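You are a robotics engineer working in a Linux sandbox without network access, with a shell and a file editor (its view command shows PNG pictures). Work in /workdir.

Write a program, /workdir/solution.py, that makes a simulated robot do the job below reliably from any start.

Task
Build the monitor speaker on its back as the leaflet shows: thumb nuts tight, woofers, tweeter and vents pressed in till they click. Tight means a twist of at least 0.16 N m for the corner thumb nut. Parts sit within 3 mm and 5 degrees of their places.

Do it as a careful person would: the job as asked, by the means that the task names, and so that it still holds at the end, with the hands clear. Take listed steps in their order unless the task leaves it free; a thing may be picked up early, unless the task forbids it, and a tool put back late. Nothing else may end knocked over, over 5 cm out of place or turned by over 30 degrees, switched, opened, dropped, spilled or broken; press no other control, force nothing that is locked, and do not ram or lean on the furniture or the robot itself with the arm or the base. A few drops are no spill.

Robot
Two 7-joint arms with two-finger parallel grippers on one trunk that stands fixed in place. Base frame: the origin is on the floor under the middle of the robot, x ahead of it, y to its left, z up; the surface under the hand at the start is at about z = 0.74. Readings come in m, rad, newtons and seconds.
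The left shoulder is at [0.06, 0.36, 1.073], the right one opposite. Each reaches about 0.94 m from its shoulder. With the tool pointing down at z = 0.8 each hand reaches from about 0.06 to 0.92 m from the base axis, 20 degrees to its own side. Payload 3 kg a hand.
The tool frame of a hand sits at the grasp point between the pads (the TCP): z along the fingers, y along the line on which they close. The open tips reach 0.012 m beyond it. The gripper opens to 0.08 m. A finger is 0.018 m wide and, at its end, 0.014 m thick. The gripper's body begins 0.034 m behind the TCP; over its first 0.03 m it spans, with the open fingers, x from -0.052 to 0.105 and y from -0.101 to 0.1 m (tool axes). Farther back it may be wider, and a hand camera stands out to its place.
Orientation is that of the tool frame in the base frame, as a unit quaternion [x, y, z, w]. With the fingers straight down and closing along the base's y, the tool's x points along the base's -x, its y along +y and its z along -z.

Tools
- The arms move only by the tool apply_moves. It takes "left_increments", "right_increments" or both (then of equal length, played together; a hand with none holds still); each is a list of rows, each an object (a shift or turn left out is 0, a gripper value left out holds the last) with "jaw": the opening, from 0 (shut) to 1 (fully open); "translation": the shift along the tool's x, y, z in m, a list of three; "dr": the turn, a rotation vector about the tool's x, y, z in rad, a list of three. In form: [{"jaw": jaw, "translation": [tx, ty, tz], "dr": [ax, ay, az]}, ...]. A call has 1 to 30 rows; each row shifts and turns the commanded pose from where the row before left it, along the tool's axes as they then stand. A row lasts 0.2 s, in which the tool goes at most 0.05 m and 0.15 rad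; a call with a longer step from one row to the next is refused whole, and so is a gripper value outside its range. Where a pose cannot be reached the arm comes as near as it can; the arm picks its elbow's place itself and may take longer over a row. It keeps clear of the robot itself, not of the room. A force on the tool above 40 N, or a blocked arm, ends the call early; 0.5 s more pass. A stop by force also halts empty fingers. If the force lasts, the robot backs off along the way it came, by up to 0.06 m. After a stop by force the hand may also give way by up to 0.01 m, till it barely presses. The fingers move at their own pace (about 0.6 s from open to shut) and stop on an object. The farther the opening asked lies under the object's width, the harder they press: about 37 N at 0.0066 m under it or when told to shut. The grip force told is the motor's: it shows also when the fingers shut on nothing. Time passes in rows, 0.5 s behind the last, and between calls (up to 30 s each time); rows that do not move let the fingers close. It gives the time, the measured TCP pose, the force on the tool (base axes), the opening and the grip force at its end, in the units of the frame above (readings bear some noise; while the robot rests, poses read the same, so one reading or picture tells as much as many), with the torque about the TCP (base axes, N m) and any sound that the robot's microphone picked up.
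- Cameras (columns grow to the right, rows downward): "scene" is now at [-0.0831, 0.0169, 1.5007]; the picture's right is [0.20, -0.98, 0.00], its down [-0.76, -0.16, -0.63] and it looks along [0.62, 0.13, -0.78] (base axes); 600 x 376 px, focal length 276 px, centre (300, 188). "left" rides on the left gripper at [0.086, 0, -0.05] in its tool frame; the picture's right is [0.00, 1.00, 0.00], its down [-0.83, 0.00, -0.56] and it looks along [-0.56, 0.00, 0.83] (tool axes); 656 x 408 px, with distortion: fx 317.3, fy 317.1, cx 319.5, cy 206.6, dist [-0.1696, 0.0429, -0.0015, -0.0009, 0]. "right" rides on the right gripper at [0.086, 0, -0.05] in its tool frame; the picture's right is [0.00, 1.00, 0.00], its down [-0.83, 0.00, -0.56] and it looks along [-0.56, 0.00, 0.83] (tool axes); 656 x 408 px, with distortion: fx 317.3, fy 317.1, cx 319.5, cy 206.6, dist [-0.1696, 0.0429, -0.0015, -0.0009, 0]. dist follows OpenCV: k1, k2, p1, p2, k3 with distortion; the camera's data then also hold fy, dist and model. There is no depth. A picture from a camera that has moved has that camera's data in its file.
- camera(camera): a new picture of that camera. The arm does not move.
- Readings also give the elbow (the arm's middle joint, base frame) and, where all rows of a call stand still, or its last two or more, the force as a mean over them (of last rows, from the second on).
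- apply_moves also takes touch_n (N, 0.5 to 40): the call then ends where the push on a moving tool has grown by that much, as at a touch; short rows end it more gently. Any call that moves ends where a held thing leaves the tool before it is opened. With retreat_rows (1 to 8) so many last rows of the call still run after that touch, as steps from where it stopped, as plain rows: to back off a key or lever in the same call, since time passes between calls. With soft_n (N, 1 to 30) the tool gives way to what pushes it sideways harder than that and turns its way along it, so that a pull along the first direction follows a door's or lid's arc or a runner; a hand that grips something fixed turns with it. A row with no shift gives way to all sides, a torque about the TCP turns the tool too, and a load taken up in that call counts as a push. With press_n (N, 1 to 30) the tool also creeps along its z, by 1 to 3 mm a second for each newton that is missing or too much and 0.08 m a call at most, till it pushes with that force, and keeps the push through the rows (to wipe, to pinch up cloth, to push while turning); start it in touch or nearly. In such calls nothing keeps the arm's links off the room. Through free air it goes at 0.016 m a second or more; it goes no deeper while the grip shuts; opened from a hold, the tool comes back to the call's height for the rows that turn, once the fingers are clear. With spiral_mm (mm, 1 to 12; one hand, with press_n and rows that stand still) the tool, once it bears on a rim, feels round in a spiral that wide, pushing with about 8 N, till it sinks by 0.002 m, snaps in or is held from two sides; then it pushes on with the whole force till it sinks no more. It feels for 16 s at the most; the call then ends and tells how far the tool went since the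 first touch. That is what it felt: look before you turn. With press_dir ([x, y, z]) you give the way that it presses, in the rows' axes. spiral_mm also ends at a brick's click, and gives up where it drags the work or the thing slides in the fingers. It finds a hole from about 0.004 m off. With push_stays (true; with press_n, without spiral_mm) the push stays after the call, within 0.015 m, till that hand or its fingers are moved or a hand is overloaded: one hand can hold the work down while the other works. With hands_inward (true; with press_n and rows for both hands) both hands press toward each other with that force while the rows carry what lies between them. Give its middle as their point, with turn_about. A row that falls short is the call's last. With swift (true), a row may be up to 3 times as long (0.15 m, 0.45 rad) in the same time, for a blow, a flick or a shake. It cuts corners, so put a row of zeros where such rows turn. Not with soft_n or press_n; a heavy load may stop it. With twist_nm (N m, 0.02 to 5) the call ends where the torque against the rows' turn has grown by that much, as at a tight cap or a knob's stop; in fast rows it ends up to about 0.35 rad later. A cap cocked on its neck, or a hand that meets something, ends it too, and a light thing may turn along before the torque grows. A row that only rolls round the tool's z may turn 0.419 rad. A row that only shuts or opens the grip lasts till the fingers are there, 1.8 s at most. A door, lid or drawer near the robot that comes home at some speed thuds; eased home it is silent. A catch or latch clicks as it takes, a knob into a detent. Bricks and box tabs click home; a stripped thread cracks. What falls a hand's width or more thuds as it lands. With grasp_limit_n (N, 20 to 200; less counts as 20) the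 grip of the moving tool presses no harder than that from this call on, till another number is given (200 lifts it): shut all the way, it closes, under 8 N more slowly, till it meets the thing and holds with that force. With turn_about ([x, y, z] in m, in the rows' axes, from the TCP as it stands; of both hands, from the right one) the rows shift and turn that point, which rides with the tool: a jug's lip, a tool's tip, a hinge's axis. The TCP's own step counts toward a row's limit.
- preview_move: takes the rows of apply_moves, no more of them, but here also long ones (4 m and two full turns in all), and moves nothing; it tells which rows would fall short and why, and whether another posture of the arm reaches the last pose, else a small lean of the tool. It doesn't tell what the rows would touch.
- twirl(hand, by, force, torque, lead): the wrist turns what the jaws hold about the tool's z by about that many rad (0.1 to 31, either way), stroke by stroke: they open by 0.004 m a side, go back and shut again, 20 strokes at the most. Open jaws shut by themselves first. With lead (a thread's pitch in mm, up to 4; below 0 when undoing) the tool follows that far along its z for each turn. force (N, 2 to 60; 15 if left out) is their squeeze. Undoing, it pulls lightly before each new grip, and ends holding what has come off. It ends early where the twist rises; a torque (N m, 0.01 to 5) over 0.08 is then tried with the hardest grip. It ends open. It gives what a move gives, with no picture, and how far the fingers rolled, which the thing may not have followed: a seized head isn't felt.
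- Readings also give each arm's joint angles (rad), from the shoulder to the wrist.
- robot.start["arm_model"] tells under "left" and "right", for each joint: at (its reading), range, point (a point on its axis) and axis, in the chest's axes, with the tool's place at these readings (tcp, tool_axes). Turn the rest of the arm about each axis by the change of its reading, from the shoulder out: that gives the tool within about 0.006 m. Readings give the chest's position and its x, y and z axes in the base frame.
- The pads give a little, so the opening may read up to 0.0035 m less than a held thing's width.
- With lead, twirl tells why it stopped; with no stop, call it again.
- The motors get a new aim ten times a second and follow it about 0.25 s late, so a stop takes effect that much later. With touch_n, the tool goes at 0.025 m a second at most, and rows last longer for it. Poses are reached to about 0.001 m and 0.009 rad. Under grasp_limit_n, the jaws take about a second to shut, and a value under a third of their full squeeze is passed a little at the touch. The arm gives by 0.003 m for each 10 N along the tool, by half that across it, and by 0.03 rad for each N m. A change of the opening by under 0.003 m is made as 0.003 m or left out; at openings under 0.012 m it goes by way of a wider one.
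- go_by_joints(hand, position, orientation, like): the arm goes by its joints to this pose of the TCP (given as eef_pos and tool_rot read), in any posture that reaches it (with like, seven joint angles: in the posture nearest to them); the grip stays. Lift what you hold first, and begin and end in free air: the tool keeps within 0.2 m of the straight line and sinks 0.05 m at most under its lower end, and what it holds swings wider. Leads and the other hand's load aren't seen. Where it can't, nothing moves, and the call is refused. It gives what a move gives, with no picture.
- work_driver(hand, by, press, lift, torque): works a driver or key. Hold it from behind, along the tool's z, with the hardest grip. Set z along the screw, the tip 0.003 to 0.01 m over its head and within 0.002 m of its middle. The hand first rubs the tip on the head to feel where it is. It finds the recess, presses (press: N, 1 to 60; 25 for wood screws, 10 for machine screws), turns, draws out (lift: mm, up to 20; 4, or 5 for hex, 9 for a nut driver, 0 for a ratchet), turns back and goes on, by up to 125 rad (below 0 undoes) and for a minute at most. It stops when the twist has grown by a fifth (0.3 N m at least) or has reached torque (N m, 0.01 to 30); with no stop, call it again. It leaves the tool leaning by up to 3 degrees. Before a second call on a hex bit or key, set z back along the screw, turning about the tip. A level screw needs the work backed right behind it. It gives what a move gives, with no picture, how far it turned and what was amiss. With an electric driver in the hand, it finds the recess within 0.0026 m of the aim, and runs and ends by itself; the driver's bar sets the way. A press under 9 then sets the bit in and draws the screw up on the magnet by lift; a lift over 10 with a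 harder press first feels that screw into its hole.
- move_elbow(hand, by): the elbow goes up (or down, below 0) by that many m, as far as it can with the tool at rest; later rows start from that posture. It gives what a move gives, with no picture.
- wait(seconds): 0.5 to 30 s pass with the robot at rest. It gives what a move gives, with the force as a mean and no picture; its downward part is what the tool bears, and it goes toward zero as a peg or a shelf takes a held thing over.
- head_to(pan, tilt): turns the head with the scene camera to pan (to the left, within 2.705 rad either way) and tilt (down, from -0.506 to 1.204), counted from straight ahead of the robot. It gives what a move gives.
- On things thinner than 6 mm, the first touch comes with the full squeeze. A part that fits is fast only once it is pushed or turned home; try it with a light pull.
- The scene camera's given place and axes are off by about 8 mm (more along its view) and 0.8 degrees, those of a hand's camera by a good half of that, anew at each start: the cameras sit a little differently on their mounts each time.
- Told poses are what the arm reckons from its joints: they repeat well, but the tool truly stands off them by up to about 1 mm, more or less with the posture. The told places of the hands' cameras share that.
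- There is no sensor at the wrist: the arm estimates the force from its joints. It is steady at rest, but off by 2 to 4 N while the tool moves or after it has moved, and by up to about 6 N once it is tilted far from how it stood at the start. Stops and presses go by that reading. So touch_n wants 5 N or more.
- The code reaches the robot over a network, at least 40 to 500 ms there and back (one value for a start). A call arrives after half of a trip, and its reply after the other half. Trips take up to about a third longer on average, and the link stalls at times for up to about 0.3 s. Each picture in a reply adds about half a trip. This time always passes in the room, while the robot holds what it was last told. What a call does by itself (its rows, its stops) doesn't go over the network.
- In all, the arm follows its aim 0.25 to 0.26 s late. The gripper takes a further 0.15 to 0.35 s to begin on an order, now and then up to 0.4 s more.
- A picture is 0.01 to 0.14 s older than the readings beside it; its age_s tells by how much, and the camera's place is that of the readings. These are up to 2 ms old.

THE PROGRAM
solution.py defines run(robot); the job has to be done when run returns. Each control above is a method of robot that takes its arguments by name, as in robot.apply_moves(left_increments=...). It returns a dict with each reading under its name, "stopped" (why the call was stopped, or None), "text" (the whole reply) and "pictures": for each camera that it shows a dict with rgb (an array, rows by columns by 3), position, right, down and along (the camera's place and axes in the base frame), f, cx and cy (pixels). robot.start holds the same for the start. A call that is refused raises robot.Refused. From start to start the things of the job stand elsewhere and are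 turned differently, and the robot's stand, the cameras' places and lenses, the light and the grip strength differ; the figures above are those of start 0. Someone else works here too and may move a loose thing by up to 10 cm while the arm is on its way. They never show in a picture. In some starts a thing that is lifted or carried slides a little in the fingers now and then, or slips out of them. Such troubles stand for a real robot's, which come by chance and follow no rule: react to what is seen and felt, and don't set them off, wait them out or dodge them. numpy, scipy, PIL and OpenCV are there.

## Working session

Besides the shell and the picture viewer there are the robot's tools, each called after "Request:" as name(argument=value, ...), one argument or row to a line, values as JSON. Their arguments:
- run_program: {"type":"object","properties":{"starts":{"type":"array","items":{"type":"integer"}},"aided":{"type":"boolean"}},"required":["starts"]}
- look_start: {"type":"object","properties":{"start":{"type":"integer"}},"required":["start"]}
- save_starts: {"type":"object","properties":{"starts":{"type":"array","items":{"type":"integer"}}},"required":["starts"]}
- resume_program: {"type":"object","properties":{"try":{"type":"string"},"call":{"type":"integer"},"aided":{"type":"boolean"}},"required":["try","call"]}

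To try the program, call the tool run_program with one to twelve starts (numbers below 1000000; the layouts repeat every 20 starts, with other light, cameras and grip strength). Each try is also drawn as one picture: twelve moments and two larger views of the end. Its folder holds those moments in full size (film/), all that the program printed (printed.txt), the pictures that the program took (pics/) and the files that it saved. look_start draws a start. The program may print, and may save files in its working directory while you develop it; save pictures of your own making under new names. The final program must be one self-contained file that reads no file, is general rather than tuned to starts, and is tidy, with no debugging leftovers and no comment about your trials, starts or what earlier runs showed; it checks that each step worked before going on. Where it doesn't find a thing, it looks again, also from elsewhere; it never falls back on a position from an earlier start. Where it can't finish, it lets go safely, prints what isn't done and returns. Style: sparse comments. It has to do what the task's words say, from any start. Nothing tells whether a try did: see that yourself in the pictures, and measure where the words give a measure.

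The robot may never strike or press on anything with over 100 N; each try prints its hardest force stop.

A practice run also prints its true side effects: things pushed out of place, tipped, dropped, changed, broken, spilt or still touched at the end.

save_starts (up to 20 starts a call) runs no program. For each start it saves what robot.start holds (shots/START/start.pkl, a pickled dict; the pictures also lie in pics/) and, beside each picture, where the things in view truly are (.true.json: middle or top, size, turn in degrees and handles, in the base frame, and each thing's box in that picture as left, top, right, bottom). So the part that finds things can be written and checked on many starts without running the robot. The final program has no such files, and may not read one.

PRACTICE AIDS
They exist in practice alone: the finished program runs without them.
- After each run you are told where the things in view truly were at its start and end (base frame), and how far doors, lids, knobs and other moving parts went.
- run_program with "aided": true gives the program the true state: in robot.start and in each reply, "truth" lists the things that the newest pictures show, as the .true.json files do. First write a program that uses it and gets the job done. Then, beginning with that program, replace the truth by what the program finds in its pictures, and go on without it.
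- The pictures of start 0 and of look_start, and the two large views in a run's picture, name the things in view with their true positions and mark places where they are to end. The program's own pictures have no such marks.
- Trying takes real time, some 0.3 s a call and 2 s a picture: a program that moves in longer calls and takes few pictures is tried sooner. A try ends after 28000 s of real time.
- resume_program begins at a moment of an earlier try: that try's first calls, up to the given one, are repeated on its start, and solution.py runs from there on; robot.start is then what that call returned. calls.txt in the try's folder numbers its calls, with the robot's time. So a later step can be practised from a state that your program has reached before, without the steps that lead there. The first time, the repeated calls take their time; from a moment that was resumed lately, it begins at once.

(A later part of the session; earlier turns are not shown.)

```bash
cd /workdir && cat src/f_bench.py
```

```text
# ---------------------------------------------------------------- the table and what lies on it

SAFE = 0.93
SURVEY = ((0.43, 0.36, 1.03), (0.62, 0.36, 1.0), (0.62, 0.09, 1.0), (0.43, 0.09, 1.03))


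def overlook(x, y, z):
    return upright([x, y, z], 0, [0, 15 * DEG, 0])


class Bench:
    """Keeps track of the things on the table, and moves the hands safely among them."""

    def __init__(self, robot):
        readings = dict(robot.start)
        self.arms = [Arm(robot, readings, side) for side in ('left', 'right')]
        self.speaker = self.rack = self.leaflet = None
        self.loose, self.filled, self.faults = [], [], []
        self.clutter = self.room = np.zeros((0, 3))

    def other(self, arm):
        return self.arms[arm is self.arms[0]]

    def things(self, *but):
        return [t for t in (self.speaker, self.rack, self.leaflet, *self.loose) if t and t not in but]

    def solids(self, *but):
        return [solid for thing in self.things(*but) for solid in thing.body]

    def points(self, *but):
        return np.vstack([apply(thing.T, thing.part.points) for thing in self.things(*but)])

    def racked(self):
        return [t for t in self.loose if t.slot is not None and all(t is not arm.load for arm in self.arms)
                and norm(offset(self.rack.T @ t.slot, t.T)) < 0.01]

    # ---- moving

    def clearance(self, T, gap, points):
        """The least distance from the hand at T to those of the points that are not below its fingertips."""
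        hand = HAND_BODY + fingers(gap)
        middles, halves = np.array([s.T[:3, 3] for s in hand]), np.array([s.half for s in hand])
        bottom = (apply(T, middles)[:, 2] - halves @ np.abs(T[2, :3])).min()
        if bottom < TABLE + 1 * MM:
            return 0.0
        points = apply(inv(T), points[points[:, 2] > bottom - 0.5 * MM])
        points = points[(np.abs(points) < [0.15, 0.15, 0.3]).all(1)]
        outside = np.maximum(np.abs(points[:, None] - middles) - halves, 0)
        return np.sqrt((outside ** 2).sum(-1).min(initial=0.045 ** 2))

    def cost(self, arm, T, gap, points):
        strain = arm.strain(T)
        clear = self.clearance(T, gap, points) if strain < np.inf else 0
        if clear < 2.5 * MM:
            return np.inf
        return strain + 5 * ramp(clear, 25 * MM, 0) ** 2 + 4 * ramp(self.clearance(T, gap, self.clutter), 8 * MM, 0)

    def travel(self, arm, goal, opening=None, alone=True):
        """Goes up, across and gently down. Near the leaflet it draws back before it turns."""
        if alone:
            self.park(self.other(arm))
        route = [raised(T, max(0, SAFE - T[2, 3])) for T in (arm.aim, goal)]
        if self.leaflet:
            leaflet = apply(self.leaflet.T, LEAFLET.points)
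            reach = arm.load.part.radius + 0.03 if arm.load else 0
            for T in arm.path(*route, 0.045)[:-1]:
                if self.clearance(T, 0.08, leaflet) < 20 * MM or self.leaflet.solids[0].distance(T[:3, 3]) < reach:
                    back = self.leaflet.p[0] - max(0.07, reach - 0.04)
                    route[1:1] = [shifted(T, [min(0, back - T[0, 3]), 0, 0]) for T in route]
                    break
        for T in route:
            if norm(offset(arm.aim, T)) > 1 * MM:
                arm.go(T, opening=opening if T is route[-1] else None)
                arm.lift_elbow()
        if goal[2, 3] < SAFE or (opening and abs(arm.gap - opening) > 2 * MM):
            arm.go(goal, opening=opening, touch_n=12)

    def park(self, arm):
        if norm(offset(arm.aim, arm.home)) > 0.02:
            self.travel(arm, arm.home, alone=False)
            arm.unwind()

    # ---- looking

    def look_round(self, shift=(0, 0)):
        views = []
        for arm in self.arms:
            for x, y, z in SURVEY:
                self.travel(arm, overlook(x + shift[0], arm.sign * y + shift[1], z), None if arm.load else 0.08)
                views.append((arm, arm.look()))
            if arm.white is None:
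                arm.white = np.median([view.white for _, view in views[-len(SURVEY):]], 0)
        return views

    def begin(self):
        """Finds the baffle, learns on it how the hand cameras sit, and then finds everything else."""
        for shift in ((0, 0), (-0.05, 0.04), (-0.08, -0.04)):
            views = self.look_round(shift)
            for _, T in Plan([view for _, view in views]).matches(BAFFLE, 1):
                baffle = Thing(BAFFLE, T)
                if all(self.calibrate(arm, baffle) for arm in self.arms[::-1]):
                    return self.study(views)
        raise Trouble('the front baffle was not found')

    def calibrate(self, arm, baffle):
        T, middle, views = baffle.T, baffle.p[:2], []
        azimuth = np.arctan2(*(middle - arm.shoulder)[::-1])
        for turn, z, back in ((45, 0.97, 0.03), (-25, 0.89, 0), (-95, 0.96, 0.03), (-165, 0.89, 0)):
            yaw = azimuth + arm.sign * turn * DEG
            goal = upright([*middle, z] - rz(yaw) @ [back, 0, 0], yaw)
            arm.go(goal) if views else self.travel(arm, goal)
            views.append(arm.look())
        around = [[0, 0, 0], *(rz(a * DEG) @ [0.024, 0, 0] for a in range(0, 360, 60))]
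        for radius, turn, centres in ((0.018, 4 * DEG, around), (0.004, 0, around[:1])):
            fits = []
            for view in views:
                tries = (locate(view, BAFFLE, shifted(T, centre + z * MM * UP), radius, turn, FREE)
                         for z in (0, -8, 8) for centre in centres)
                fits += islice((found for found in tries if found.share > 0.8), 1)
            if len(fits) < 3:
                return False
            lens_fix, T, error = calibrate(fits)
            for view in views:
                view.T = view.told @ lens_fix
        if error < 0.5:
            arm.lens_fix, baffle.T = lens_fix, T
        return error < 0.5

    def study(self, views):
        """Finds afresh everything that is not in a hand."""
        for arm, view in views:
            view.T, view.white = view.told @ arm.lens_fix, arm.white
        views, racked = [view for _, view in views], self.racked()
        self.loose = [arm.load for arm in self.arms if arm.load]
        if not self.leaflet:
            self.leaflet = next((Thing(LEAFLET, T) for score, T in Plan(views).matches(LEAFLET, 1) if score > 0.6), None)
        for T in Plan(views, self.solids(self.speaker, self.rack)).find(Speaker(self.filled)):
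            self.speaker = Thing(Speaker(self.filled), self.same_way(T, self.speaker))
        if not self.rack:
            racked = [Thing(part, None, slot) for part, slot in zip([LONG_BOARD] * 2 + [SHORT_BOARD] * 2, Rack.slots)]
        rack = Rack([(board.part, board.slot) for board in racked])
        for T in Plan(views, self.solids(self.rack)).find(rack):
            self.rack = Thing(rack, T)
        if self.rack:
            self.loose += [Thing(board.part, self.rack.T @ board.slot, board.slot) for board in racked]
        for part in (BAFFLE, WOOFER, CROSSOVER, PAD, TWEETER, LYING_VENT, NUT):
            count = sum(seat.part.name == part.name and seat not in self.filled for seat in SEATS)
            count -= sum(thing.part.name == part.name for thing in self.loose)
            if count > 0:
                self.loose += [Thing(part, T) for T in Plan(views, self.solids()).find(part, count)]
        self.clutter, self.room = Plan(views, self.solids()).clutter()

    def survey(self):
        self.study(self.look_round(np.random.uniform([-0.07, -0.05], [0, 0.05])))

    @staticmethod
    def same_way(T, thing):
        """The frame looks the same from both ends: this keeps the end that was its front."""
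        return T @ spot(yaw=180) if thing and T[:3, 0] @ thing.T[:3, 0] < 0 else T

    def sight(self, view, thing):
        """Whether the view shows the thing about where it was; if so, its place is corrected."""
        inside = self.racked() if thing in self.racked() else []
        if inside:
            thing = self.rack
            thing.part = Rack([(board.part, board.slot) for board in inside])
        T, freedom = thing.T, ON_TABLE
        if thing is self.speaker:
            T, freedom = shifted(T, (TABLE - T[2, 3]) * UP), (20, 20, 1, 0, 0, 20)
        turn, solids = 2.5 * DEG, self.solids(thing, *inside)
        if len(thing.part.turns) == 1:
            turn, freedom = 0, (20, 20, 0, 0, 0, 0)
        found = locate(view, thing.part, T, 6 * MM, turn, freedom, solids)
        seen = found.shows(thing.part)
        if found.share < thing.part.least + 0.12:
            wide = locate(view, thing.part, T, 18 * MM, 4 * turn, freedom, solids)
            unmoved = norm(offset(found.T, wide.T)[:3]) < 1 * MM and norm(offset(found.T, T)[:3]) < 3 * MM
            found = wide if wide.share > found.share + 0.05 else found
            seen = found.shows(thing.part, 0.65 if unmoved else 1)
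        if seen:
            thing.T = found.T
            for board in inside:
                board.T = thing.T @ board.slot
        return seen

    def look_for(self, arm, thing):
        """Seeks a thing that is not where it was: first round that place, then over the whole table."""
        inside = self.racked() if thing in self.racked() else []
        thing, views = self.rack if inside else thing, []
        for side in (-0.06, 0.06):
            goal = overlook(np.clip(thing.p[0] - 0.03, 0.36, 0.62), np.clip(thing.p[1] + side, -0.5, 0.5), 1.0)
            if arm.strain(goal) < np.inf:
                self.travel(arm, goal)
                views.append(arm.look())
        half = [0.15 + thing.part.radius] * 2
        found = Plan(views, self.solids(thing, *inside), thing.p[:2], half).find(thing.part) if views else []
        if not found:
            return self.survey()
        thing.T = self.same_way(found[0], thing) if thing is self.speaker else found[0]
        for board in inside:
            board.T = thing.T @ board.slot

    def measure_load(self, arm, view, least):
        """Corrects how the load sits in the fingers, if enough of its edges agree."""
        load = arm.load
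        found = locate_held(view, load.part.as_held(arm.grip, arm.gap), load.T, arm.pose, load.part.in_hand)
        if found.share > least and found.count >= 10:
            load.T, arm.grip = found.T, arm.grip.at(inv(found.T) @ arm.pose)

    # ---- taking and leaving

    def pick(self, arm, thing, grip):
        """Takes the thing, or else finds out where it has gone."""
        self.travel(arm, raised(thing.T @ grip.T, thing.part.hover * MM), grip.opening)
        if not self.sight(arm.look(), thing):
            self.look_for(arm, thing)
            return False
        goal = thing.T @ grip.T
        arm.settle(raised(goal, 20 * MM))
        if arm.lower(goal, 8) > 3 * MM:
            raise Trouble(f'the fingers met something on their way to the {thing.part.name}')
        arm.take(thing, grip)
        arm.rise(30 * MM)
        return True

    def free_place(self, arm, thing, grip, suits=lambda T: True, dearest=4):
        """The nearest free place on the table where this hand can set the thing down."""
        part, points = thing.part, self.points(thing)
        spots = self.room[(self.room[:, 2] > part.radius + 0.012) & between(self.room[:, 0], 0.3, 0.7), :2]
        spots = list(spots) + ([] if thing is arm.load else [thing.p[:2]])
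        for xy in sorted(spots, key=lambda xy: norm(xy - thing.p[:2])):
            poses = [flat(*xy, TABLE, yaw * DEG) @ part.rest for yaw in range(0, 360, 30)]
            if np.hypot(*(points[:, :2] - xy).T).min() < part.radius + (0.012 if part.radius > 0.035 else 0.03):
                continue
            for T in sorted(poses, key=lambda T: arm.strain(T @ grip.T)):
                if self.cost(arm, T @ grip.T, grip.opening, points) < dearest and suits(T):
                    return T

    def set_down(self, arm, T):
        goal = T @ arm.grip.T
        self.travel(arm, raised(goal, 30 * MM))
        arm.settle(raised(goal, 22 * MM))
        arm.lower(raised(goal, -1.5 * MM))
        arm.release().T = T
        arm.rise(40 * MM)
```

```bash
cd /workdir && cat src/a_geom.py src/b_vision.py
```

```text
"""Builds the monitor speaker on its back, step by step as the leaflet shows."""
from contextlib import contextmanager, suppress
from functools import cached_property
from itertools import islice, product

import cv2
import numpy as np
from scipy.optimize import linear_sum_assignment
from scipy.spatial.transform import Rotation

DEG = np.pi / 180
MM = 1e-3
UP = np.array([0.0, 0.0, 1.0])
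DOWN = np.diag([-1.0, 1.0, -1.0])
TABLE = 0.74


# ---------------------------------------------------------------- geometry

def rot(vector):
    return cv2.Rodrigues(np.asarray(vector, float))[0]


def rotvec(R):
    return Rotation.from_matrix(R).as_rotvec()


def rz(angle):
    return rot([0, 0, angle])


def pose(p=(0, 0, 0), R=None):
    T = np.eye(4)
    T[:3, 3] = p
    if R is not None:
        T[:3, :3] = R
    return T


def flat(x, y, z, yaw=0.0):
    return pose([x, y, z], rz(yaw))


def inv(T):
    return pose(-T[:3, :3].T @ T[:3, 3], T[:3, :3].T)


def apply(T, points):
    return np.asarray(points, float) @ T[:3, :3].T + T[:3, 3]


def nudge(T, step):
    """T shifted and turned along its own axes."""
    return T @ pose(step[:3], rot(step[3:]))


def shifted(T, by):
    return pose(T[:3, 3] + by, T[:3, :3])


def raised(T, height):
    return shifted(T, height * UP)


def offset(a, b):
    """The shift and the turn that lead from pose a to pose b, along a's axes."""
    step = inv(a) @ b
    return np.r_[step[:3, 3], rotvec(step[:3, :3])]


def tilt_of(T):
    return np.arccos(np.clip(abs(T[2, 2]), 0, 1))


def yaw_of(T):
    return np.arctan2(T[1, 0], T[0, 0])


def wrap(angle, period=2 * np.pi):
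    return (angle + period / 2) % period - period / 2


def norm(v):
    return float(np.linalg.norm(v))


def unit(v):
    v = np.asarray(v, float)
    return v / np.maximum(np.linalg.norm(v, axis=-1, keepdims=True), 1e-12)


class Solid:
    """A box, or a cylinder along its z, for sight lines and clearances."""

    def __init__(self, T, half, round=False):
        self.T, self.half, self.round = T, np.asarray(half, float), round

    def moved(self, T):
        return Solid(T @ self.T, self.half, self.round)

    def distance(self, points):
        q = np.abs(apply(inv(self.T), points))
        if self.round:
            q = np.stack([np.hypot(q[..., 0], q[..., 1]), q[..., 2]], -1) - self.half[1:]
        else:
            q = q - self.half
        return np.linalg.norm(np.maximum(q, 0), axis=-1) + np.minimum(q.max(-1), 0)

    def hides(self, points, eye, margin):
        back = inv(self.T)
        p = apply(back, points)
        d = apply(back, eye) - p
        d[np.abs(d) < 1e-9] = 1e-9
        half = self.half + margin
        a, b = (-half - p) / d, (half - p) / d
        enter, leave = np.minimum(a, b), np.maximum(a, b)
        if self.round:
            dd, pd = (d[:, :2] ** 2).sum(1), (p[:, :2] * d[:, :2]).sum(1)
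            root = np.sqrt(np.maximum(pd ** 2 - dd * ((p[:, :2] ** 2).sum(1) - half[0] ** 2), 0))
            enter[:, :2], leave[:, :2] = ((-pd - root) / dd)[:, None], ((-pd + root) / dd)[:, None]
        return np.maximum(enter.max(1), 0) < np.minimum(leave.min(1), 1)

    def surface(self, spacing=0.006):
        axes = [np.linspace(-h, h, int(2 * h / spacing) + 2) for h in self.half]
        p = np.stack(np.meshgrid(*axes), -1).reshape(-1, 3)
        p = p[(np.abs(p) > self.half - 1e-9).any(1)]
        if self.round:
            p[:, :2] *= np.minimum(1, self.half[0] / (np.hypot(p[:, 0], p[:, 1]) + 1e-9))[:, None]
        return apply(self.T, p)


def box(x0, x1, y0, y1, z0, z1):
    """From millimetres, as are all the shapes below."""
    low, high = np.array([x0, y0, z0]) * MM, np.array([x1, y1, z1]) * MM
    return Solid(pose((low + high) / 2), np.abs(high - low) / 2)


def drum(radius, z0, z1, x=0, y=0):
    return Solid(pose(np.array([x, y, (z0 + z1) / 2]) * MM), np.array([radius, radius, (z1 - z0) / 2]) * MM, True)


def fingers(gap):
    g = gap / 2 / MM
    return [part for s in (-1, 1) for part in (
        box(-9, 9, s * g, s * (g + 14), -8, 12),
        box(-10, 10, s * (g + 7), s * (g + 19), -20, -8),
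        box(-11, 11, s * (g + 7), s * (g + 27), -38, -20))]


HAND_BODY = [box(-21, 21, -101, 101, -50, -36), box(-29, 29, -102, 102, -105, -50),
             box(-52, -30, -21, 21, -90, -44), box(66, 105, -13, 13, -72, -34),
             box(28, 70, -6, 6, -100, -60), drum(50, -270, -105)]


# ---------------------------------------------------------------- pictures

class View:
    """A picture with its camera's corrected pose and the solids that block its sight."""

    def __init__(self, picture, lens_fix=None, tool=None, gap=None, white=None):
        u, _, vt = np.linalg.svd(np.array([picture['right'], picture['down'], picture['along']]).T)
        self.told = pose(picture['position'], u @ vt)
        self.T = self.told if lens_fix is None else self.told @ lens_fix
        self.focal = np.array([picture['f'], picture.get('fy', picture['f'])])
        self.centre = np.array([picture['cx'], picture['cy']])
        self.dist = np.array(picture.get('dist', np.zeros(5)))
        self.rgb = picture['rgb'].astype(np.float32)
        self.size = np.array(self.rgb.shape[1::-1])
        self.tool = tool
        self.blockers = [] if tool is None else [s.moved(tool) for s in fingers(gap)]
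        self.carried = []
        self.white = self.table_colour() if white is None else white

    @property
    def eye(self):
        return self.T[:3, 3]

    def image(self, blur=0.0):
        """Colours relative to the table's, which is 1, 1, 1."""
        rgb = cv2.GaussianBlur(self.rgb, (0, 0), blur) if blur > 0.3 else self.rgb
        return rgb / self.white.astype(np.float32)

    def grain(self, p):
        """The pixels that count as one at the point p: more than one where it is near."""
        return np.clip(0.5 * MM * self.focal[0] / norm(p - self.eye), 1, 2.5)

    def project(self, points, T=None):
        T = self.T if T is None else T
        q = (np.asarray(points, float) - T[:3, 3]) @ T[:3, :3]
        z = np.maximum(q[..., 2], 1e-3)
        x, y = q[..., 0] / z, q[..., 1] / z
        r2 = np.minimum(x * x + y * y, 4)
        k1, k2, p1, p2, k3 = self.dist
        g = 1 + r2 * (k1 + r2 * (k2 + r2 * k3))
        return self.centre + self.focal * np.stack([
            x * g + 2 * p1 * x * y + p2 * (r2 + 2 * x * x),
            y * g + p1 * (r2 + 2 * y * y) + 2 * p2 * x * y], -1)

    def inside(self, uv, border=3):
        return ((uv >= border) & (uv <= self.size - 1 - border)).all(-1)

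    def sees(self, points, solids=()):
        seen = self.inside(self.project(points))
        for solid in [*self.blockers, *solids]:
            seen[seen] = ~solid.hides(points[seen], self.eye, 1.5 * MM)
        return seen

    def table_colour(self):
        x, y = np.meshgrid(np.arange(0.36, 0.72, 0.01), np.arange(-0.42, 0.42, 0.01))
        points = np.c_[x.ravel(), y.ravel(), np.full(x.size, TABLE)]
        points = points[self.sees(points)]
        colours = sample(self.rgb, self.project(points)[:, None])[:, 0] if len(points) > 50 \
            else self.rgb[::8, ::8].reshape(-1, 3)
        white = np.median(colours, 0)
        for width in (0.3, 0.2, 0.15, 0.15):
            d = np.log((colours + 1) / (white + 1))
            weight = np.exp(-(d.mean(1) / width) ** 2 - (np.ptp(d, axis=1) / (width / 2)) ** 2) + 1e-9
            white = weight @ colours / weight.sum()
        return np.maximum(white, 5)


def sample(image, uv, how=cv2.INTER_LINEAR):
    uv = np.asarray(uv, np.float32)
    grid = uv.reshape(-1, uv.shape[-2], 2)
    parts = [cv2.remap(image, g[..., 0], g[..., 1], how, borderMode=cv2.BORDER_REPLICATE)
             for g in np.split(grid, range(30000, len(grid), 30000))]
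    return np.concatenate(parts).reshape(uv.shape[:-1] + image.shape[2:])


# An edge is a row of point, tangent, outward direction and the change of colour outward.
DARK = np.ones(3) / 3
LIGHT = -DARK
ANY = np.zeros(3)


def edge_rows(points, tangents, outward, colour):
    columns = np.broadcast_arrays(np.asarray(points) * MM, tangents, outward, colour)
    return np.hstack(columns).astype(float)


def ring(radius, z, colour, x=0, y=0, n=32):
    a = (np.arange(n) + 0.5) * 2 * np.pi / n
    out = np.c_[np.cos(a), np.sin(a), 0 * a]
    return edge_rows([x, y, z] + radius * out, np.cross(UP, out), out, colour)


def segment(a, b, outward, colour, spacing=4, least=2):
    a, b = np.array(a, float), np.array(b, float)
    n = max(least, int(norm(b - a) / spacing))
    t = (np.arange(n)[:, None] + 1) / (n + 1)
    return edge_rows(a + t * (b - a), unit(b - a), unit(outward), colour)


def drum_edges(solid, eye, colour, crease=None, n=32):
    """The outline of a cylinder seen from the eye, and its near rim if crease is given."""
    centre, (radius, _, half) = solid.T[:3, 3] / MM, solid.half / MM
    e = eye / MM - centre
    rows = []
    for s in (-1, 1):
        rim = ring(radius, centre[2] + s * half, colour, *centre[:2], n=n)
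        wall_seen, face_seen = rim[:, 6:8] @ e[:2] > radius, s * e[2] > half
        if crease is not None and face_seen:
            rows.append(np.c_[rim[wall_seen, :9], np.tile(crease, (wall_seen.sum(), 1))])
        rim[:, 8] = 0 if face_seen else s
        rim[:, 6:8] *= face_seen
        rows.append(rim[wall_seen != face_seen])
        if norm(e[:2]) > 1.5 * radius:
            a = np.arctan2(e[1], e[0]) + s * np.arccos(radius / norm(e[:2]))
            out = np.array([np.cos(a), np.sin(a), 0])
            foot = centre + radius * out
            rows.append(segment(foot - half * UP, foot + half * UP, out, colour, 6 * radius / n))
    return np.vstack(rows)


def box_edges(solid, eye, colour, crease=None, spacing=4, rounding=0, least=2):
    """The outline of a box seen from the eye, and its inner edges if crease is given."""
    centre, half = solid.T[:3, 3] / MM, solid.half / MM - rounding
    e, axes = eye / MM - centre, np.eye(3)
    rows = [np.zeros((0, 12))]
    for i, j, k in ((0, 1, 2), (1, 2, 0), (2, 0, 1)):
        for a in (-1, 1):
            for b in (-1, 1):
                first, second = a * e[j] > half[j] + rounding, b * e[k] > half[k] + rounding
                kind = colour if first != second else crease if first else None
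                if kind is None:
                    continue
                middle, along = a * half[j] * axes[j] + b * half[k] * axes[k], half[i] * axes[i]
                out = b * axes[k] if first else a * axes[j]
                bulge = unit(a * axes[j] + b * axes[k])
                if first != second:
                    across = unit(np.cross(axes[i], e - middle))
                    bulge = across * np.sign(across @ out)
                middle = centre + middle + rounding * bulge
                rows.append(segment(middle - along, middle + along, out, kind, spacing, least))
    return np.vstack(rows)


def placed_edges(view, part, T, solids):
    """The part's edges that the view can see, with their places and outward normals in it."""
    eye = apply(inv(T), view.eye)
    edges = part.edges(eye)
    for solid in part.solids:
        edges = edges[~solid.hides(edges[:, :3], eye, -0.6 * MM)]
    edges = edges[view.sees(apply(T, edges[:, :3]), solids)]
    uv, along, out = (view.project(apply(T, edges[:, :3] + 1e-4 * d))
                      for d in (0, edges[:, 3:6], edges[:, 6:9]))
    normal = unit(along - uv)[:, ::-1] * [1, -1]
    normal *= np.sign(((out - uv) * normal).sum(1))[:, None]
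    return edges, uv, normal


def contrast(change, colour):
    either = np.sqrt((change ** 2).mean(-1))
    return np.where(colour.any(-1), (change * colour).sum(-1), either)


def find_edges(image, edges, uv, normal, reach):
    """Offsets along the normals to the nearest strong edges, and which of them are clear."""
    s = np.arange(-reach - 1.5, reach + 1.51, 0.5)
    line = uv[:, None] + s[:, None] * normal[:, None]
    along = normal[:, None, ::-1] * [1, -1]
    profile = sum(sample(image, line + k * along, cv2.INTER_CUBIC) for k in (-1.2, 0, 1.2)) / 3
    slope = contrast(profile[:, 2:] - profile[:, :-2], edges[:, None, 9:])
    a, b, c, s = slope[:, :-2], slope[:, 1:-1], slope[:, 2:], s[2:-2]
    merit = np.where((b >= a) & (b >= c), np.sqrt(np.maximum(b, 0)) * np.exp(-0.5 * (s / reach) ** 2), 0)
    pick = np.arange(len(uv)), merit.argmax(1)
    a, b, c = a[pick], b[pick], c[pick]
    shift = s[pick[1]] + 0.25 * (a - c) / np.minimum(a - 2 * b + c, -1e-6)
    return shift, (merit[pick] > 0) & (b > 0.025)


def solve(residuals, x, scale, prior, rounds=4):
    """Robust least squares, with the given spread about zero for each unknown."""
    for _ in range(rounds):
        r = residuals(x)
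        J = np.array([residuals(x + 1e-6 * e) - r for e in np.eye(len(x))]).T / 1e-6
        w = 1 / (scale ** 2 + r ** 2)
        information = J.T @ (J * w[:, None]) + np.diag(prior ** -2.0)
        x = x - np.linalg.solve(information, J.T @ (w * r) + x / prior ** 2)
    return x


class Fit:
    """A pose, with the share and the count of the part's visible edge points that agree with it."""

    def __init__(self, T, share=0.0, count=0, marks=None):
        self.T, self.share, self.count, self.marks = T, share, count, marks

    def shows(self, part, strictness=1.0):
        return self.share >= strictness * part.least and self.count >= 12


ON_TABLE = (20, 20, 0, 0, 0, 20)
FREE = (20, 20, 20, 20, 20, 20)


def fit(view, part, T, freedom=ON_TABLE, solids=(), about=None):
    """Settles the part's edges on those of the picture.

    The freedom is in mm and degrees, along the base's axes or those of the pose named by about."""
    about = pose(T[:3, 3]) if about is None else about
    prior = np.array(freedom) * np.repeat([MM, DEG], 3)
    basis, prior = np.eye(6)[prior > 0], prior[prior > 0]
    local, grain = inv(about) @ T, view.grain(T[:3, 3])
    x, image = np.zeros(len(prior)), view.image(0.8 * (grain - 1) ** 0.5)

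    def at(x):
        return nudge(about, x @ basis) @ local

    def residuals(x):
        return ((view.project(apply(at(x), points)) - marks) * across).sum(1) / grain

    for reach in (4, 2.5, 1.5):
        edges, uv, normal = placed_edges(view, part, at(x), solids)
        if len(edges) < 8:
            return Fit(T)
        shift, clear = find_edges(image, edges, uv, grain * normal, reach)
        points, marks, across = edges[clear, :3], (uv + grain * shift[:, None] * normal)[clear], normal[clear]
        if len(points) < 8:
            return Fit(T)
        x = solve(residuals, x, 0.25 * reach, prior)
    count = int((np.abs(residuals(x)) < 0.8).sum())
    return Fit(at(x), count / len(edges), count, (view, points, marks, across))


def search(view, part, guesses, shifts, solids=()):
    """The best match of the part's edges among the guessed poses, each tried at all the shifts."""
    grain = view.grain(guesses[0][:3, 3])
    best, image = (-1.0, guesses[0]), view.image(0.8 * (grain - 1) ** 0.5)
    for T in guesses:
        edges, uv, normal = placed_edges(view, part, T, solids)
        if len(edges) < 8:
            continue
        keep = np.linspace(0, len(edges) - 1, min(len(edges), 160)).astype(int)
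        edges, normal = edges[keep], 1.3 * grain * normal[keep]
        uv = view.project(apply(T, edges[:, :3]) + shifts[:, None])
        change = sample(image, uv + normal) - sample(image, uv - normal)
        score = (np.tanh(contrast(change, edges[:, 9:]) / 0.2) * view.inside(uv)).sum(1) / (len(edges) + 10)
        if score.max() > best[0]:
            best = score.max(), shifted(T, shifts[score.argmax()])
    return best[1]


def lattice(radius, step, first=(1, 0, 0), second=(0, 1, 0)):
    a, b = np.meshgrid(*[np.arange(-radius, radius + step / 2, step)] * 2)
    keep = np.hypot(a, b) <= radius * 1.05
    return np.outer(a[keep], first) + np.outer(b[keep], second)


def locate(view, part, T, radius=0.008, turn=0.0, freedom=ON_TABLE, solids=()):
    """Finds a part that stands within the radius and the turn of the pose T."""
    step = max(1.5 * norm(view.eye - T[:3, 3]) / view.focal[0], 0.7 * MM, radius / 12)
    n = int(turn * part.radius / step / 1.3)
    guesses = [pose(T[:3, 3], rz(a) @ T[:3, :3]) for a in np.arange(-n, n + 1) * turn / max(n, 1)]
    return fit(view, part, search(view, part, guesses, lattice(radius, step), solids), freedom, solids)


def locate_held(view, part, T, tool, freedom, solids=()):
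    """Finds a part in the fingers. It counts as having slid from T only where that fits clearly better."""
    best = fit(view, part, T, freedom, solids, tool)
    for slide, sideways, pivot in ((12 * MM, 0, 0), (4 * MM, 1, 6 * DEG), (12 * MM, 1, 24 * DEG)):
        if best.share < (0.72 if sideways else 0.85):
            step = max(1.5 * norm(view.eye - tool[:3, 3]) / view.focal[0], 0.7 * MM, sideways * slide / 10)
            n = int(pivot * part.radius / step / 1.5)
            turns = np.arange(-n, n + 1) * pivot / max(n, 1)
            guesses = [nudge(tool, [0, 0, 0, 0, a, 0]) @ inv(tool) @ T for a in turns]
            shifts = np.unique(lattice(slide, step, sideways * tool[:3, 0], tool[:3, 2]), axis=0)
            found = fit(view, part, search(view, part, guesses, shifts, solids), freedom, solids, tool)
            if found.share > best.share + (0.1 if sideways else 0.04) and found.count > best.count:
                best = found
    return best


def calibrate(fits):
    """A hand camera's true place on its mount, from fits of one resting flat part."""
    start = fits[0].T
    start = flat(*start[:2, 3], BAFFLE_REST, yaw_of(start))

    def residuals(x):
        T = nudge(start, [*x[6:9], 0, 0, x[9]])
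        return np.concatenate([((v.project(apply(T, p), nudge(v.told, x[:6])) - uv) * n).sum(1)
                               for v, p, uv, n in (f.marks for f in fits)])

    x = np.zeros(10)
    prior = np.array([6 * MM] * 3 + [0.6 * DEG] * 3 + [0.05, 0.05, 0.05 * MM, 0.2])
    for scale in (8, 2, 1):
        x = solve(residuals, x, scale, prior, 5)
    errors = np.abs(residuals(x))
    ends = np.cumsum([len(f.marks[1]) for f in fits])[:-1]
    worst = max(np.median(e) for e in np.split(errors, ends))
    return nudge(np.eye(4), x[:6]), nudge(start, [*x[6:9], 0, 0, x[9]]), worst
```

```bash
cd /workdir && cat src/c_parts.py src/d_find.py
```

```text
# ---------------------------------------------------------------- parts

CORNERS = [(a, b) for a in (-1, 1) for b in (-1, 1)]
BAFFLE_REST = TABLE + 23 * MM
FLOOR, POST_TOP, STUD_TOP, FACE = 14, 84, 105, 93
GREEN = np.array([1, -0.4, 0.3])
YELLOW = np.array([-0.8, -0.2, 0.3])
ORANGE = np.array([-1, 0, 0.5])


def spot(x=0, y=0, z=0, yaw=0):
    """A pose from millimetres and degrees."""
    return flat(x * MM, y * MM, z * MM, yaw * DEG)


class Grip:
    """Where the tool sits on a part, how wide the part is there, how wide the fingers come, and how poor it is."""

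    def __init__(self, T, width, opening, cost=0):
        self.T, self.width, self.opening, self.cost = T, width * MM, opening * MM, cost

    def at(self, T):
        return Grip(T, self.width / MM, self.opening / MM, self.cost)


def from_above(width, opening, z, yaws=range(0, 360, 15), x=0, frame=np.eye(4), cost=0):
    return [Grip(frame @ spot(x, 0, z, yaw) @ pose(R=DOWN), width, opening, cost) for yaw in yaws]


def top_edges(solid, eye, colour, crease, spacing):
    edges = box_edges(solid, eye, colour, crease, spacing)
    return edges[edges[:, 2] > solid.T[2, 3] + solid.half[2] - 1e-5]


def beyond(x, y, half_x, half_y):
    return np.maximum(np.abs(x) - half_x, np.abs(y) - half_y)


def between(value, low, high):
    return (low <= value) & (value <= high)


class Part:
    """Sizes are in mm about the middle of the part's underside.

    Its signs pair regions, seen from above at its level, with the tints that they have or lack.
    It meets its seat when it is rim above it, and is swayed (mm, mm, degrees) to find the way in.
    Its spare grips only serve to move it out of a tight place."""
    rest, turns, ends, least = spot(), range(0, 180, 10), (0,), 0.7
    symmetry, hover, spare = (0, 180), 45, []
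    soft = False
    in_hand = (4, 1, 4, 1, 6, 2)

    @property
    def body(self):
        return self.solids

    @cached_property
    def points(self):
        return np.vstack([solid.surface() for solid in self.body])

    def as_held(self, grip, gap):
        return self

    def let_go(self, grip):
        """How far over its seat the part may be when the fingers open, the best first."""
        return [0.0]


class Round(Part):
    turns, symmetry = [0], range(0, 360, 15)
    in_hand = (0.15, 0.5, 4, 0.3, 0.3, 0)
    sway = (1, 1, 0)


class Frame(Part):
    name, radius, least = 'speaker frame', 0.13, 0.48
    base = box(-114.7, 114.7, -59.7, 59.7, 0, FLOOR)
    posts = [piece for a, b in CORNERS for piece in (
        box(a * 99.5, a * 108.5, b * 44.4, b * 54.5, FLOOR, POST_TOP),
        box(a * 94.4, a * 100.5, b * 39.3, b * 45.4, FLOOR, POST_TOP),
        box(a * 94.4, a * 99, b * 52.7, b * 54.5, FLOOR, POST_TOP),
        box(a * 107.7, a * 109.5, b * 39.3, b * 44, FLOOR, POST_TOP))]
    studs = [drum(2.85, POST_TOP, STUD_TOP - 0.5, 104 * a, 49 * b) for a, b in CORNERS]
    pins = [drum(2.4, FLOOR, 21.4, 17 * a, 28 * a) for a in (-1, 1)]
    ridges = [ridge for a, b in CORNERS for ridge in (
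        box(63 * a - 17.7, 63 * a + 17.7, 31.6 * b - 1.95, 31.6 * b + 1.95, FLOOR, 18),
        box(63 * a + 28 * b - 1.95, 63 * a + 28 * b + 1.95, -17.7, 17.7, FLOOR, 18))]
    solids = posts + studs
    body = [base] + studs + [box(a * 94, a * 110, b * 39, b * 55, FLOOR, POST_TOP) for a, b in CORNERS]
    level, turns = FLOOR, range(0, 180, 5)

    def signs(self, x, y):
        out = beyond(x, y, 115, 60)
        return [(out < -20, 'slate', True), (between(out, -12, 0), 'slate', True),
                (between(out, 2, 14), 'slate', False)]

    def edges(self, eye):
        return np.vstack([box_edges(self.base, eye, DARK, spacing=6)]
                         + [box_edges(ridge, eye, DARK, spacing=8) for ridge in self.ridges]
                         + [drum_edges(pin, eye, LIGHT, n=12) for pin in self.pins]
                         + [drum_edges(stud, eye, ANY, n=10) for stud in self.studs]
                         + [top_edges(post, eye, ANY, ANY, 3) for post in self.posts]
                         + [box_edges(post, eye, ANY, spacing=7) for post in self.posts])


class Crossover(Part):
    name, radius, level = 'crossover board', 0.045, 2
    solids = [box(-25, 25, -36, 36, 0, 1.5), drum(11.4, 0, 20.3), drum(13.4, 18.3, 20.3),
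              drum(4.8, 0, 11.8, -13, 26), drum(4.8, 0, 11.8, 13, -26)]
    grips = from_above(26, 44, 22, (90, 270)) + from_above(26, 44, 25, (0, 180))
    spare = from_above(26, 44, 25, cost=1)
    rim, sway = 7.5, (0.9, 0.9, 1)

    def signs(self, x, y):
        out, r = beyond(x, y, 25, 36), np.hypot(x, y)
        return [((out < 0) & (r > 18), 'green', True), (r < 10, 'green', False),
                (between(out, 2, 10), 'green', False)]

    def edges(self, eye):
        coil = ring(13.4, 20.3, np.array([-0.5, 1, 0]))
        return np.vstack([box_edges(self.solids[0], eye, GREEN, spacing=3), coil[coil[:, 6:8] @ eye[:2] < 0]]
                         + [ring(2.75, 1.5, -GREEN, 17 * a, 28 * a, 12) for a in (-1, 1)]
                         + [drum_edges(cap, eye, YELLOW, n=12) for cap in self.solids[3:]])


class Pad(Part):
    name, radius, level, least = 'damping pad', 0.037, 28, 0.6
    grips = (from_above(48, 68, 19, (90, 270)) + from_above(48, 68, 22, (90, 270), cost=3)
             + from_above(56, 76, 19, (0, 180), -5, cost=0.5) + from_above(56, 76, 19, (0, 180), 5, cost=0.5))
    spare = [grip for a in (0, -12, 12, -24, 24) for grip in
             from_above(52, 76, 22, (90 + a, 270 + a), cost=1 + abs(a) / 12)
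             + from_above(60, 80, 22, (a, 180 + a), cost=1 + abs(a) / 12)]
    soft, in_hand = True, (0.1, 0.3, 3, 0.2, 0.3, 0.3)
    rim, sway = 5.5, (1.5, 1.5, 0)

    def __init__(self, x=24, y=28):
        self.block = box(-x, x, -y, y, 0, 30)
        self.solids = [box(2 - x, x - 2, 2 - y, y - 2, 2, 28)]

    @property
    def body(self):
        return [self.block]

    def let_go(self, grip):
        return np.arange(0, 16, 5) * MM

    def as_held(self, grip, gap):
        half = gap / 2 / MM
        return Pad(x=half) if abs(grip.T[0, 1]) > 0.7 else Pad(y=half)

    def signs(self, x, y):
        out = beyond(x, y, 24, 28)
        return [(out < -10, 'felt', True), (between(out, -8, 0), 'felt', True),
                (between(out, 2, 10), 'felt', False), (between(out, 12, 22), 'felt', False)]

    def edges(self, eye):
        return box_edges(self.block, eye, ANY, spacing=3, rounding=4)


class Board(Part):
    grips, hover = from_above(6, 24, 65, (0, 180)), 115
    rim, sway, in_hand = 70, (0.4, 1.2, 0.3), (8, 0.2, 8, 0.1, 8, 0.1)

    def __init__(self, name, half):
        self.name, self.radius = name, half * MM
        self.solids = [box(-half, half, -3, 3, 0, 70)]

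    def let_go(self, grip):
        return np.arange(0, 40, 6) * MM

    def edges(self, eye):
        return box_edges(self.solids[0], eye, ANY, ANY, 3, 1)


class Rack(Part):
    """With the boards that stand in its slots."""
    name, radius, level, turns, least = 'board rack', 0.12, 26, range(0, 180, 5), 0.5
    ends = (0, 180)
    slots = [spot(0, 45, 8), spot(0, 0, 8), spot(-58, -45, 8), spot(58, -45, 8)]
    body = [box(-105, 105, -59.5, 59.5, 0, 26)]

    def __init__(self, boards):
        self.solids = ([box(-105, 105, -59.5, 59.5, 0, 8)]
                       + [box(-105, 105, y + 3.8 * s, y + 11.4 * s, 8, 25.5) for y in (-45, 0, 45) for s in (-1, 1)]
                       + [board.solids[0].moved(slot) for board, slot in boards])

    def signs(self, x, y):
        out = beyond(x, y, 105, 60)
        return [(out < -20, 'wood', True), (between(out, -12, 0), 'wood', True),
                (between(out, 4, 30), 'wood', False)]

    def edges(self, eye):
        return np.vstack([box_edges(solid, eye, ANY, ANY, 8) for solid in self.solids])


class Leaflet(Part):
    """It leans back from its front edge."""
    name, radius, level, turns = 'leaflet', 0.22, 0, range(-4, 5)
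    solids = [box(-4, 2, -218, 218, 0, 310).moved(pose(R=rot([0, 26 * DEG, 0]))), box(0, 250, -250, 250, 0, 2)]

    def signs(self, x, y):
        return [(beyond(x, y, 2, 208) < 0, 'step', True), (beyond(x - 50, y, 35, 200) < 0, 'print', True),
                (beyond(x, np.abs(y) - 230, 2, 16) < 0, 'step', False)]


class Baffle(Part):
    """Its origin is in its face. It is held by the web between two of its holes."""
    name, radius, level, turns, rest = 'front baffle', 0.13, 23, range(0, 180, 5), spot(z=23)
    solids = [box(-115, 115, -60, 60, -9, 0)]
    grips, hover = from_above(26, 36, 3, (90, 270), 25.5) + from_above(26, 36, 3, (90, 270), -25.5), 110
    rim, sway, in_hand = 21, (1, 1, 0.3), (4, 2, 4, 2, 6, 4)

    def signs(self, x, y):
        out, r = beyond(x, y, 115, 60), np.hypot(np.abs(x) - 62, y)
        return [((out < 0) & (r > 30) & (np.abs(x) > 20), 'cream', True), (r < 25, 'cream', False),
                (between(out, 2, 12), 'cream', False)]

    def edges(self, eye):
        return np.vstack([box_edges(self.solids[0], eye, LIGHT, spacing=8), ring(17.05, 0, DARK)]
                         + [ring(3.55, 0, DARK, 104 * a, 49 * b, 12) for a, b in CORNERS]
                         + [ring(27.05, 0, DARK, x=62 * s, n=48) for s in (-1, 1)]
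                         + [ring(11.57, 0, DARK, y=36 * s, n=24) for s in (-1, 1)])


class Nut(Round):
    name, radius, level, least = 'thumb nut', 0.012, 13.5, 0.62
    solids = [drum(11, 0, 13.2)]
    grips = from_above(22, 38, 15.5)
    rim, start, top = 10.5, 4.5, 13.2

    def signs(self, x, y):
        r = np.hypot(x, y)
        return [(r < 2.5, 'pit', True), (between(r, 5, 9), 'steel', True), (between(r, 18, 24), 'bare', True)]

    def edges(self, eye):
        rim = drum_edges(self.solids[0], eye, ANY, ANY)
        return np.vstack([rim[rim[:, 2] > 13 * MM], ring(3.25, 12.9, DARK, n=16)])


class Plug(Round):
    """It is set into its hole, and then pushed home on its flange by fingertips so far apart."""

    def let_go(self, grip):
        return [max((self.rim + 13.5) * MM - grip.T[2, 3], 4 * MM)]


class Tweeter(Plug):
    name, radius, level = 'tweeter', 0.018, 23
    solids = [drum(17.8, 16.2, 22.9), drum(13.5, 0, 16.2)]
    grips = from_above(35.5, 52, 25)
    rim, top, apart = 16.2, 23, 22

    def signs(self, x, y):
        r = np.hypot(x, y)
        return [(between(r, 11, 17), 'black', True), (between(r, 20, 28), 'black', False)]

    def edges(self, eye):
        return drum_edges(self.solids[0], eye, DARK, n=40)


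class Woofer(Plug):
    name, radius, level = 'woofer', 0.03, 36
    solids = [drum(29, 29.7, 36), drum(18, 0, 29.7)]
    grips = from_above(58, 76, 38)
    rim, top, apart = 29.7, 37.5, 48

    def signs(self, x, y):
        r = np.hypot(x, y)
        return [(between(r, 8, 19), 'wood', True), (between(r, 22, 28), 'black', True)]

    def edges(self, eye):
        return np.vstack([drum_edges(drum(29, 29.7, 37), eye, DARK, n=48), ring(20.63, 36.1, ORANGE, n=48)])


class Vent(Plug):
    name, radius = 'bass vent', 0.02
    solids = [drum(12.1, 30, 37.7), drum(8.2, 0, 30)]
    grips = from_above(24, 42, 39)
    rim, top, apart = 30, 38, 10
    in_hand = (2, 0.5, 4, 1, 4, 0)

    def edges(self, eye):
        tube = drum_edges(self.solids[1], eye, DARK, n=24)
        edges = np.vstack([tube[tube[:, 2] < 29.9 * MM], drum_edges(self.solids[0], eye, DARK)])
        behind = edges[:, :3] + 3 * (edges[:, :3] - eye)
        return edges[~np.any([solid.hides(behind, eye, -0.8 * MM) for solid in self.solids], 0)]


class LyingVent(Vent):
    """It is taken by its tube, such that the flange stays free for the other hand."""
    level, turns, ends = 12, range(0, 360, 15), (0, 180)
    rest = pose([0, 0, 11 * MM], rot([0, 82.5 * DEG, 0])) @ spot(z=-19)
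    grips = from_above(16, 34, 14.5, [0], -11, inv(rest))
    spare = from_above(44, 58, 14.5, range(0, 360, 90), 0, inv(rest), 0.5) + from_above(44, 58, 14.5, frame=inv(rest), cost=1.5)
    in_hand = (3, 0.5, 3, 0, 5, 2)

    def signs(self, x, y):
        out = np.minimum(beyond(x, y, 19, 8), beyond(x - 15, y, 4, 12))
        return [(out < 0, 'black', True), (between(out, 2, 6), 'black', False),
                (between(out, 8, 14), 'black', False)]


LEAFLET, FRAME, CROSSOVER, PAD, BAFFLE = Leaflet(), Frame(), Crossover(), Pad(), Baffle()
LONG_BOARD, SHORT_BOARD = Board('long side board', 98), Board('short side board', 43.5)
NUT, TWEETER, VENT, LYING_VENT, WOOFER = Nut(), Tweeter(), Vent(), LyingVent(), Woofer()


class Seat:
    """A part's place on the frame."""

    def __init__(self, part, *place):
        self.part, self.T = part, spot(*place)


STEPS = [[Seat(CROSSOVER, 0, 0, FLOOR)],
         [Seat(PAD, 63 * s, 0, FLOOR) for s in (-1, 1)],
         [Seat(LONG_BOARD, 0, 49 * s, FLOOR) for s in (-1, 1)],
         [Seat(SHORT_BOARD, 104 * s, 0, FLOOR, 90) for s in (-1, 1)],
         [Seat(BAFFLE, 0, 0, FACE)],
         [Seat(NUT, 104 * a, 49 * b, FACE) for a, b in CORNERS],
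         [Seat(TWEETER, 0, 0, FACE - TWEETER.rim)],
         [Seat(VENT, 0, 36 * s, FACE - VENT.rim) for s in (-1, 1)],
         [Seat(WOOFER, 62 * s, 0, FACE - WOOFER.rim) for s in (-1, 1)]]
SEATS = [seat for step in STEPS for seat in step]


class Speaker(Part):
    """The frame with the seats filled so far. Once the baffle is on, it is known by that."""
    name, radius, turns = FRAME.name, FRAME.radius, FRAME.turns

    def __init__(self, filled=()):
        self.filled = list(filled)
        self.closed = any(seat.part is BAFFLE for seat in filled)
        self.added = [solid.moved(seat.T) for seat in filled for solid in seat.part.solids]
        self.solids = FRAME.solids + self.added
        self.level, self.least = (FACE, 0.6) if self.closed else (FLOOR, FRAME.least)

    @property
    def body(self):
        return FRAME.body + self.added

    def signs(self, x, y):
        if self.closed:
            return BAFFLE.signs(x, y)
        if not self.filled:
            return FRAME.signs(x, y)
        floor = (beyond(x, y, 115, 60) < 0) & (beyond(np.abs(x) - 63, y, 28, 32) > 0)
        return [CROSSOVER.signs(x, y)[0], (floor, 'bare', False), FRAME.signs(x, y)[2]]

    def edges(self, eye):
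        if not self.closed:
            return FRAME.edges(eye)
        edges = BAFFLE.edges(eye - FACE * MM * UP)
        edges[:, 2] += FACE * MM
        for solid in self.added:
            if solid.round:
                edges = edges[solid.distance(edges[:, :3]) > 1.5 * MM]
        return edges


# ---------------------------------------------------------------- finding things

def ramp(value, zero, one):
    return np.clip((value - zero) / (one - zero), 0, 1)


class Thing:
    """A part and where it is. A board also has its slot in the rack."""

    def __init__(self, part, T, slot=None):
        self.part, self.T, self.slot = part, T, slot

    @property
    def p(self):
        return self.T[:3, 3]

    @property
    def body(self):
        return [solid.moved(self.T) for solid in self.part.body]

    @property
    def solids(self):
        return [solid.moved(self.T) for solid in self.part.solids]


class Plan:
    """Pictures merged into maps of the table from above, without what the solids cover."""
    CELL = 2 * MM

    def __init__(self, views, solids=(), middle=(0.6, 0), half=(0.4, 0.62)):
        self.views, self.solids = views, list(solids)
        self.X, self.Y = np.meshgrid(*[m + np.arange(-h, h, self.CELL) for m, h in zip(middle, half)], indexing='ij')
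        self.masks = [self.unblocked(view) for view in views]

    def unblocked(self, view):
        mask = np.ones(view.rgb.shape[:2], np.uint8)
        for solid in view.blockers + view.carried + self.solids:
            points = Solid(solid.T, solid.half + 3 * MM, solid.round).surface(0.015)
            uv = view.project(points[(points - view.eye) @ view.T[:3, 2] > 0.02])
            if len(uv) > 2:
                cv2.fillConvexPoly(mask, cv2.convexHull(np.round(uv).astype(np.int32)), 0)
        return mask

    def tints(self, level):
        """Which cells are seen at that height, and how far each of them has each tint."""
        points = np.dstack([self.X, self.Y, np.full(self.X.shape, TABLE + level * MM)])
        total, weights = np.zeros(points.shape), np.zeros(self.X.shape)
        for view, mask in zip(self.views, self.masks):
            uv = view.project(points)
            seen = view.inside(uv) & (sample(mask, uv, cv2.INTER_NEAREST) > 0)
            weight = seen / ((points - view.eye) ** 2).sum(-1) ** 5
            total += sample(view.image(0.7), uv) * weight[..., None]
            weights += weight
        seen = weights > 0
        total[~seen], weights[~seen] = 1, 1
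        r, g, b = np.log(np.maximum(total / weights[..., None], 0.02)).astype(np.float32).transpose(2, 0, 1)
        light, warm, green = (r + g + b) / 3, r - b, g - (r + b) / 2
        grey = ramp(np.abs(warm), 0.4, 0.2) * ramp(green, 0.25, 0.12)
        paper = cv2.blur(light + 2 * np.clip(warm, -0.2, 0.2), (5, 1))
        detail = cv2.blur(np.abs(light - cv2.GaussianBlur(light, (0, 0), 3)), (9, 9))
        return seen, {
            'step': ramp(np.roll(paper, -2, 0) - np.roll(paper, 2, 0), 0.02, 0.15),
            'print': ramp(detail, 0.015, 0.05),
            'slate': grey * ramp(light, -0.25, -0.45),
            'black': cv2.morphologyEx(grey * ramp(light, -0.45, -0.75), cv2.MORPH_CLOSE, np.ones((5, 5))),
            'steel': grey * ramp(light, -0.6, -0.3) * ramp(warm, 0.15, 0.05),
            'bare': ramp(np.abs(warm), 0.2, 0.1) * ramp(np.abs(green), 0.2, 0.1)
            * ramp(light, -0.7, -0.5) * ramp(light, 0.45, 0.3),
            'pit': ramp(cv2.GaussianBlur(light, (0, 0), 2) - light, 0.03, 0.3),
            'felt': ramp(warm, 0.02, 0.09) * ramp(warm, 0.4, 0.3) * ramp(light, -0.25, -0.05),
            'cream': ramp(warm, 0.04, 0.12) * ramp(warm, 0.5, 0.35) * ramp(light, -0.05, 0.15),
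            'wood': ramp(warm, 0.1, 0.3) * ramp(green, 0.35, 0.2) * np.maximum(ramp(light, 0.1, -0.1), warm > 0.5),
            'green': ramp(green, 0.12, 0.28)}

    def matches(self, part, count):
        """The scores and poses at which the maps look most like the part, the best first."""
        seen, tints = self.tints(part.level)
        n = int((part.radius + 0.035) / self.CELL)
        a, b = np.mgrid[-n:n + 1, -n:n + 1] * self.CELL / MM
        best, best_turn = np.zeros(self.X.shape), np.zeros(self.X.shape)
        for turn in np.array(part.turns) * DEG:
            c, s, score = np.cos(turn), np.sin(turn), 1
            for region, tint, has in part.signs(c * a + s * b, c * b - s * a):
                found = np.where(seen, tints[tint] if has else 1 - tints[tint], 0.3 if has else 0.85)
                score = score * cv2.filter2D(found.astype(np.float32), -1, region / np.float32(region.sum()))
            best_turn[score > best] = turn
            best = np.maximum(best, score)
        matches, least = [], max(0.2, 0.45 * best.max())
        while len(matches) < count and best.max() > least:
            i = np.unravel_index(best.argmax(), best.shape)
            matches.append((best[i], flat(self.X[i], self.Y[i], TABLE, best_turn[i]) @ part.rest))
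            best[np.hypot(self.X - self.X[i], self.Y - self.Y[i]) < max(0.025, part.radius / 2)] = 0
        return matches

    def find(self, part, count=1):
        """The poses at which both the part's colours and its edges agree with the pictures."""
        found = []
        for score, T in self.matches(part, count + (2 if part.radius > 0.1 else 6)):
            best = max((self.confirm(part, T @ inv(part.rest) @ spot(yaw=end) @ part.rest) for end in part.ends),
                       key=lambda f: f.share)
            if best.shows(part) and best.share * score ** 0.5 > 0.85 * part.least:
                found.append((best.share * score ** 0.5, best.T))
        poses = []
        for _, T in sorted(found, key=lambda f: -f[0]):
            if all(norm(T[:3, 3] - other[:3, 3]) > part.radius for other in poses):
                poses.append(T)
        return poses[:count]

    def confirm(self, part, T):
        def sight(view):
            return len(placed_edges(view, part, T, self.solids)[0]) / norm(view.eye - T[:3, 3]) ** 1.5

        views = sorted(self.views, key=sight, reverse=True)[:2]
        turn = 1.2 * (part.turns[1] - part.turns[0]) * DEG if len(part.turns) > 1 else 0
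        return max((locate(view, part, T, 0.005 + 0.12 * part.radius, turn, solids=self.solids) for view in views),
                   key=lambda f: f.share * f.count / (f.count + 15))

    def clutter(self):
        """Points on the tops of unknown things, and points of the table with the free room round each."""
        seen, tints = self.tints(12)
        other = cv2.morphologyEx((tints['bare'] < 0.5).astype(np.uint8), cv2.MORPH_OPEN, np.ones((3, 3))) > 0
        room = cv2.distanceTransform((seen & ~other).astype(np.uint8), cv2.DIST_L2, 5) * self.CELL
        tops = np.dstack([self.X, self.Y, np.full(self.X.shape, TABLE + 30 * MM)])
        return tops[::2, ::2][other[::2, ::2]], np.dstack([self.X, self.Y, room])[::10, ::10].reshape(-1, 3)
```

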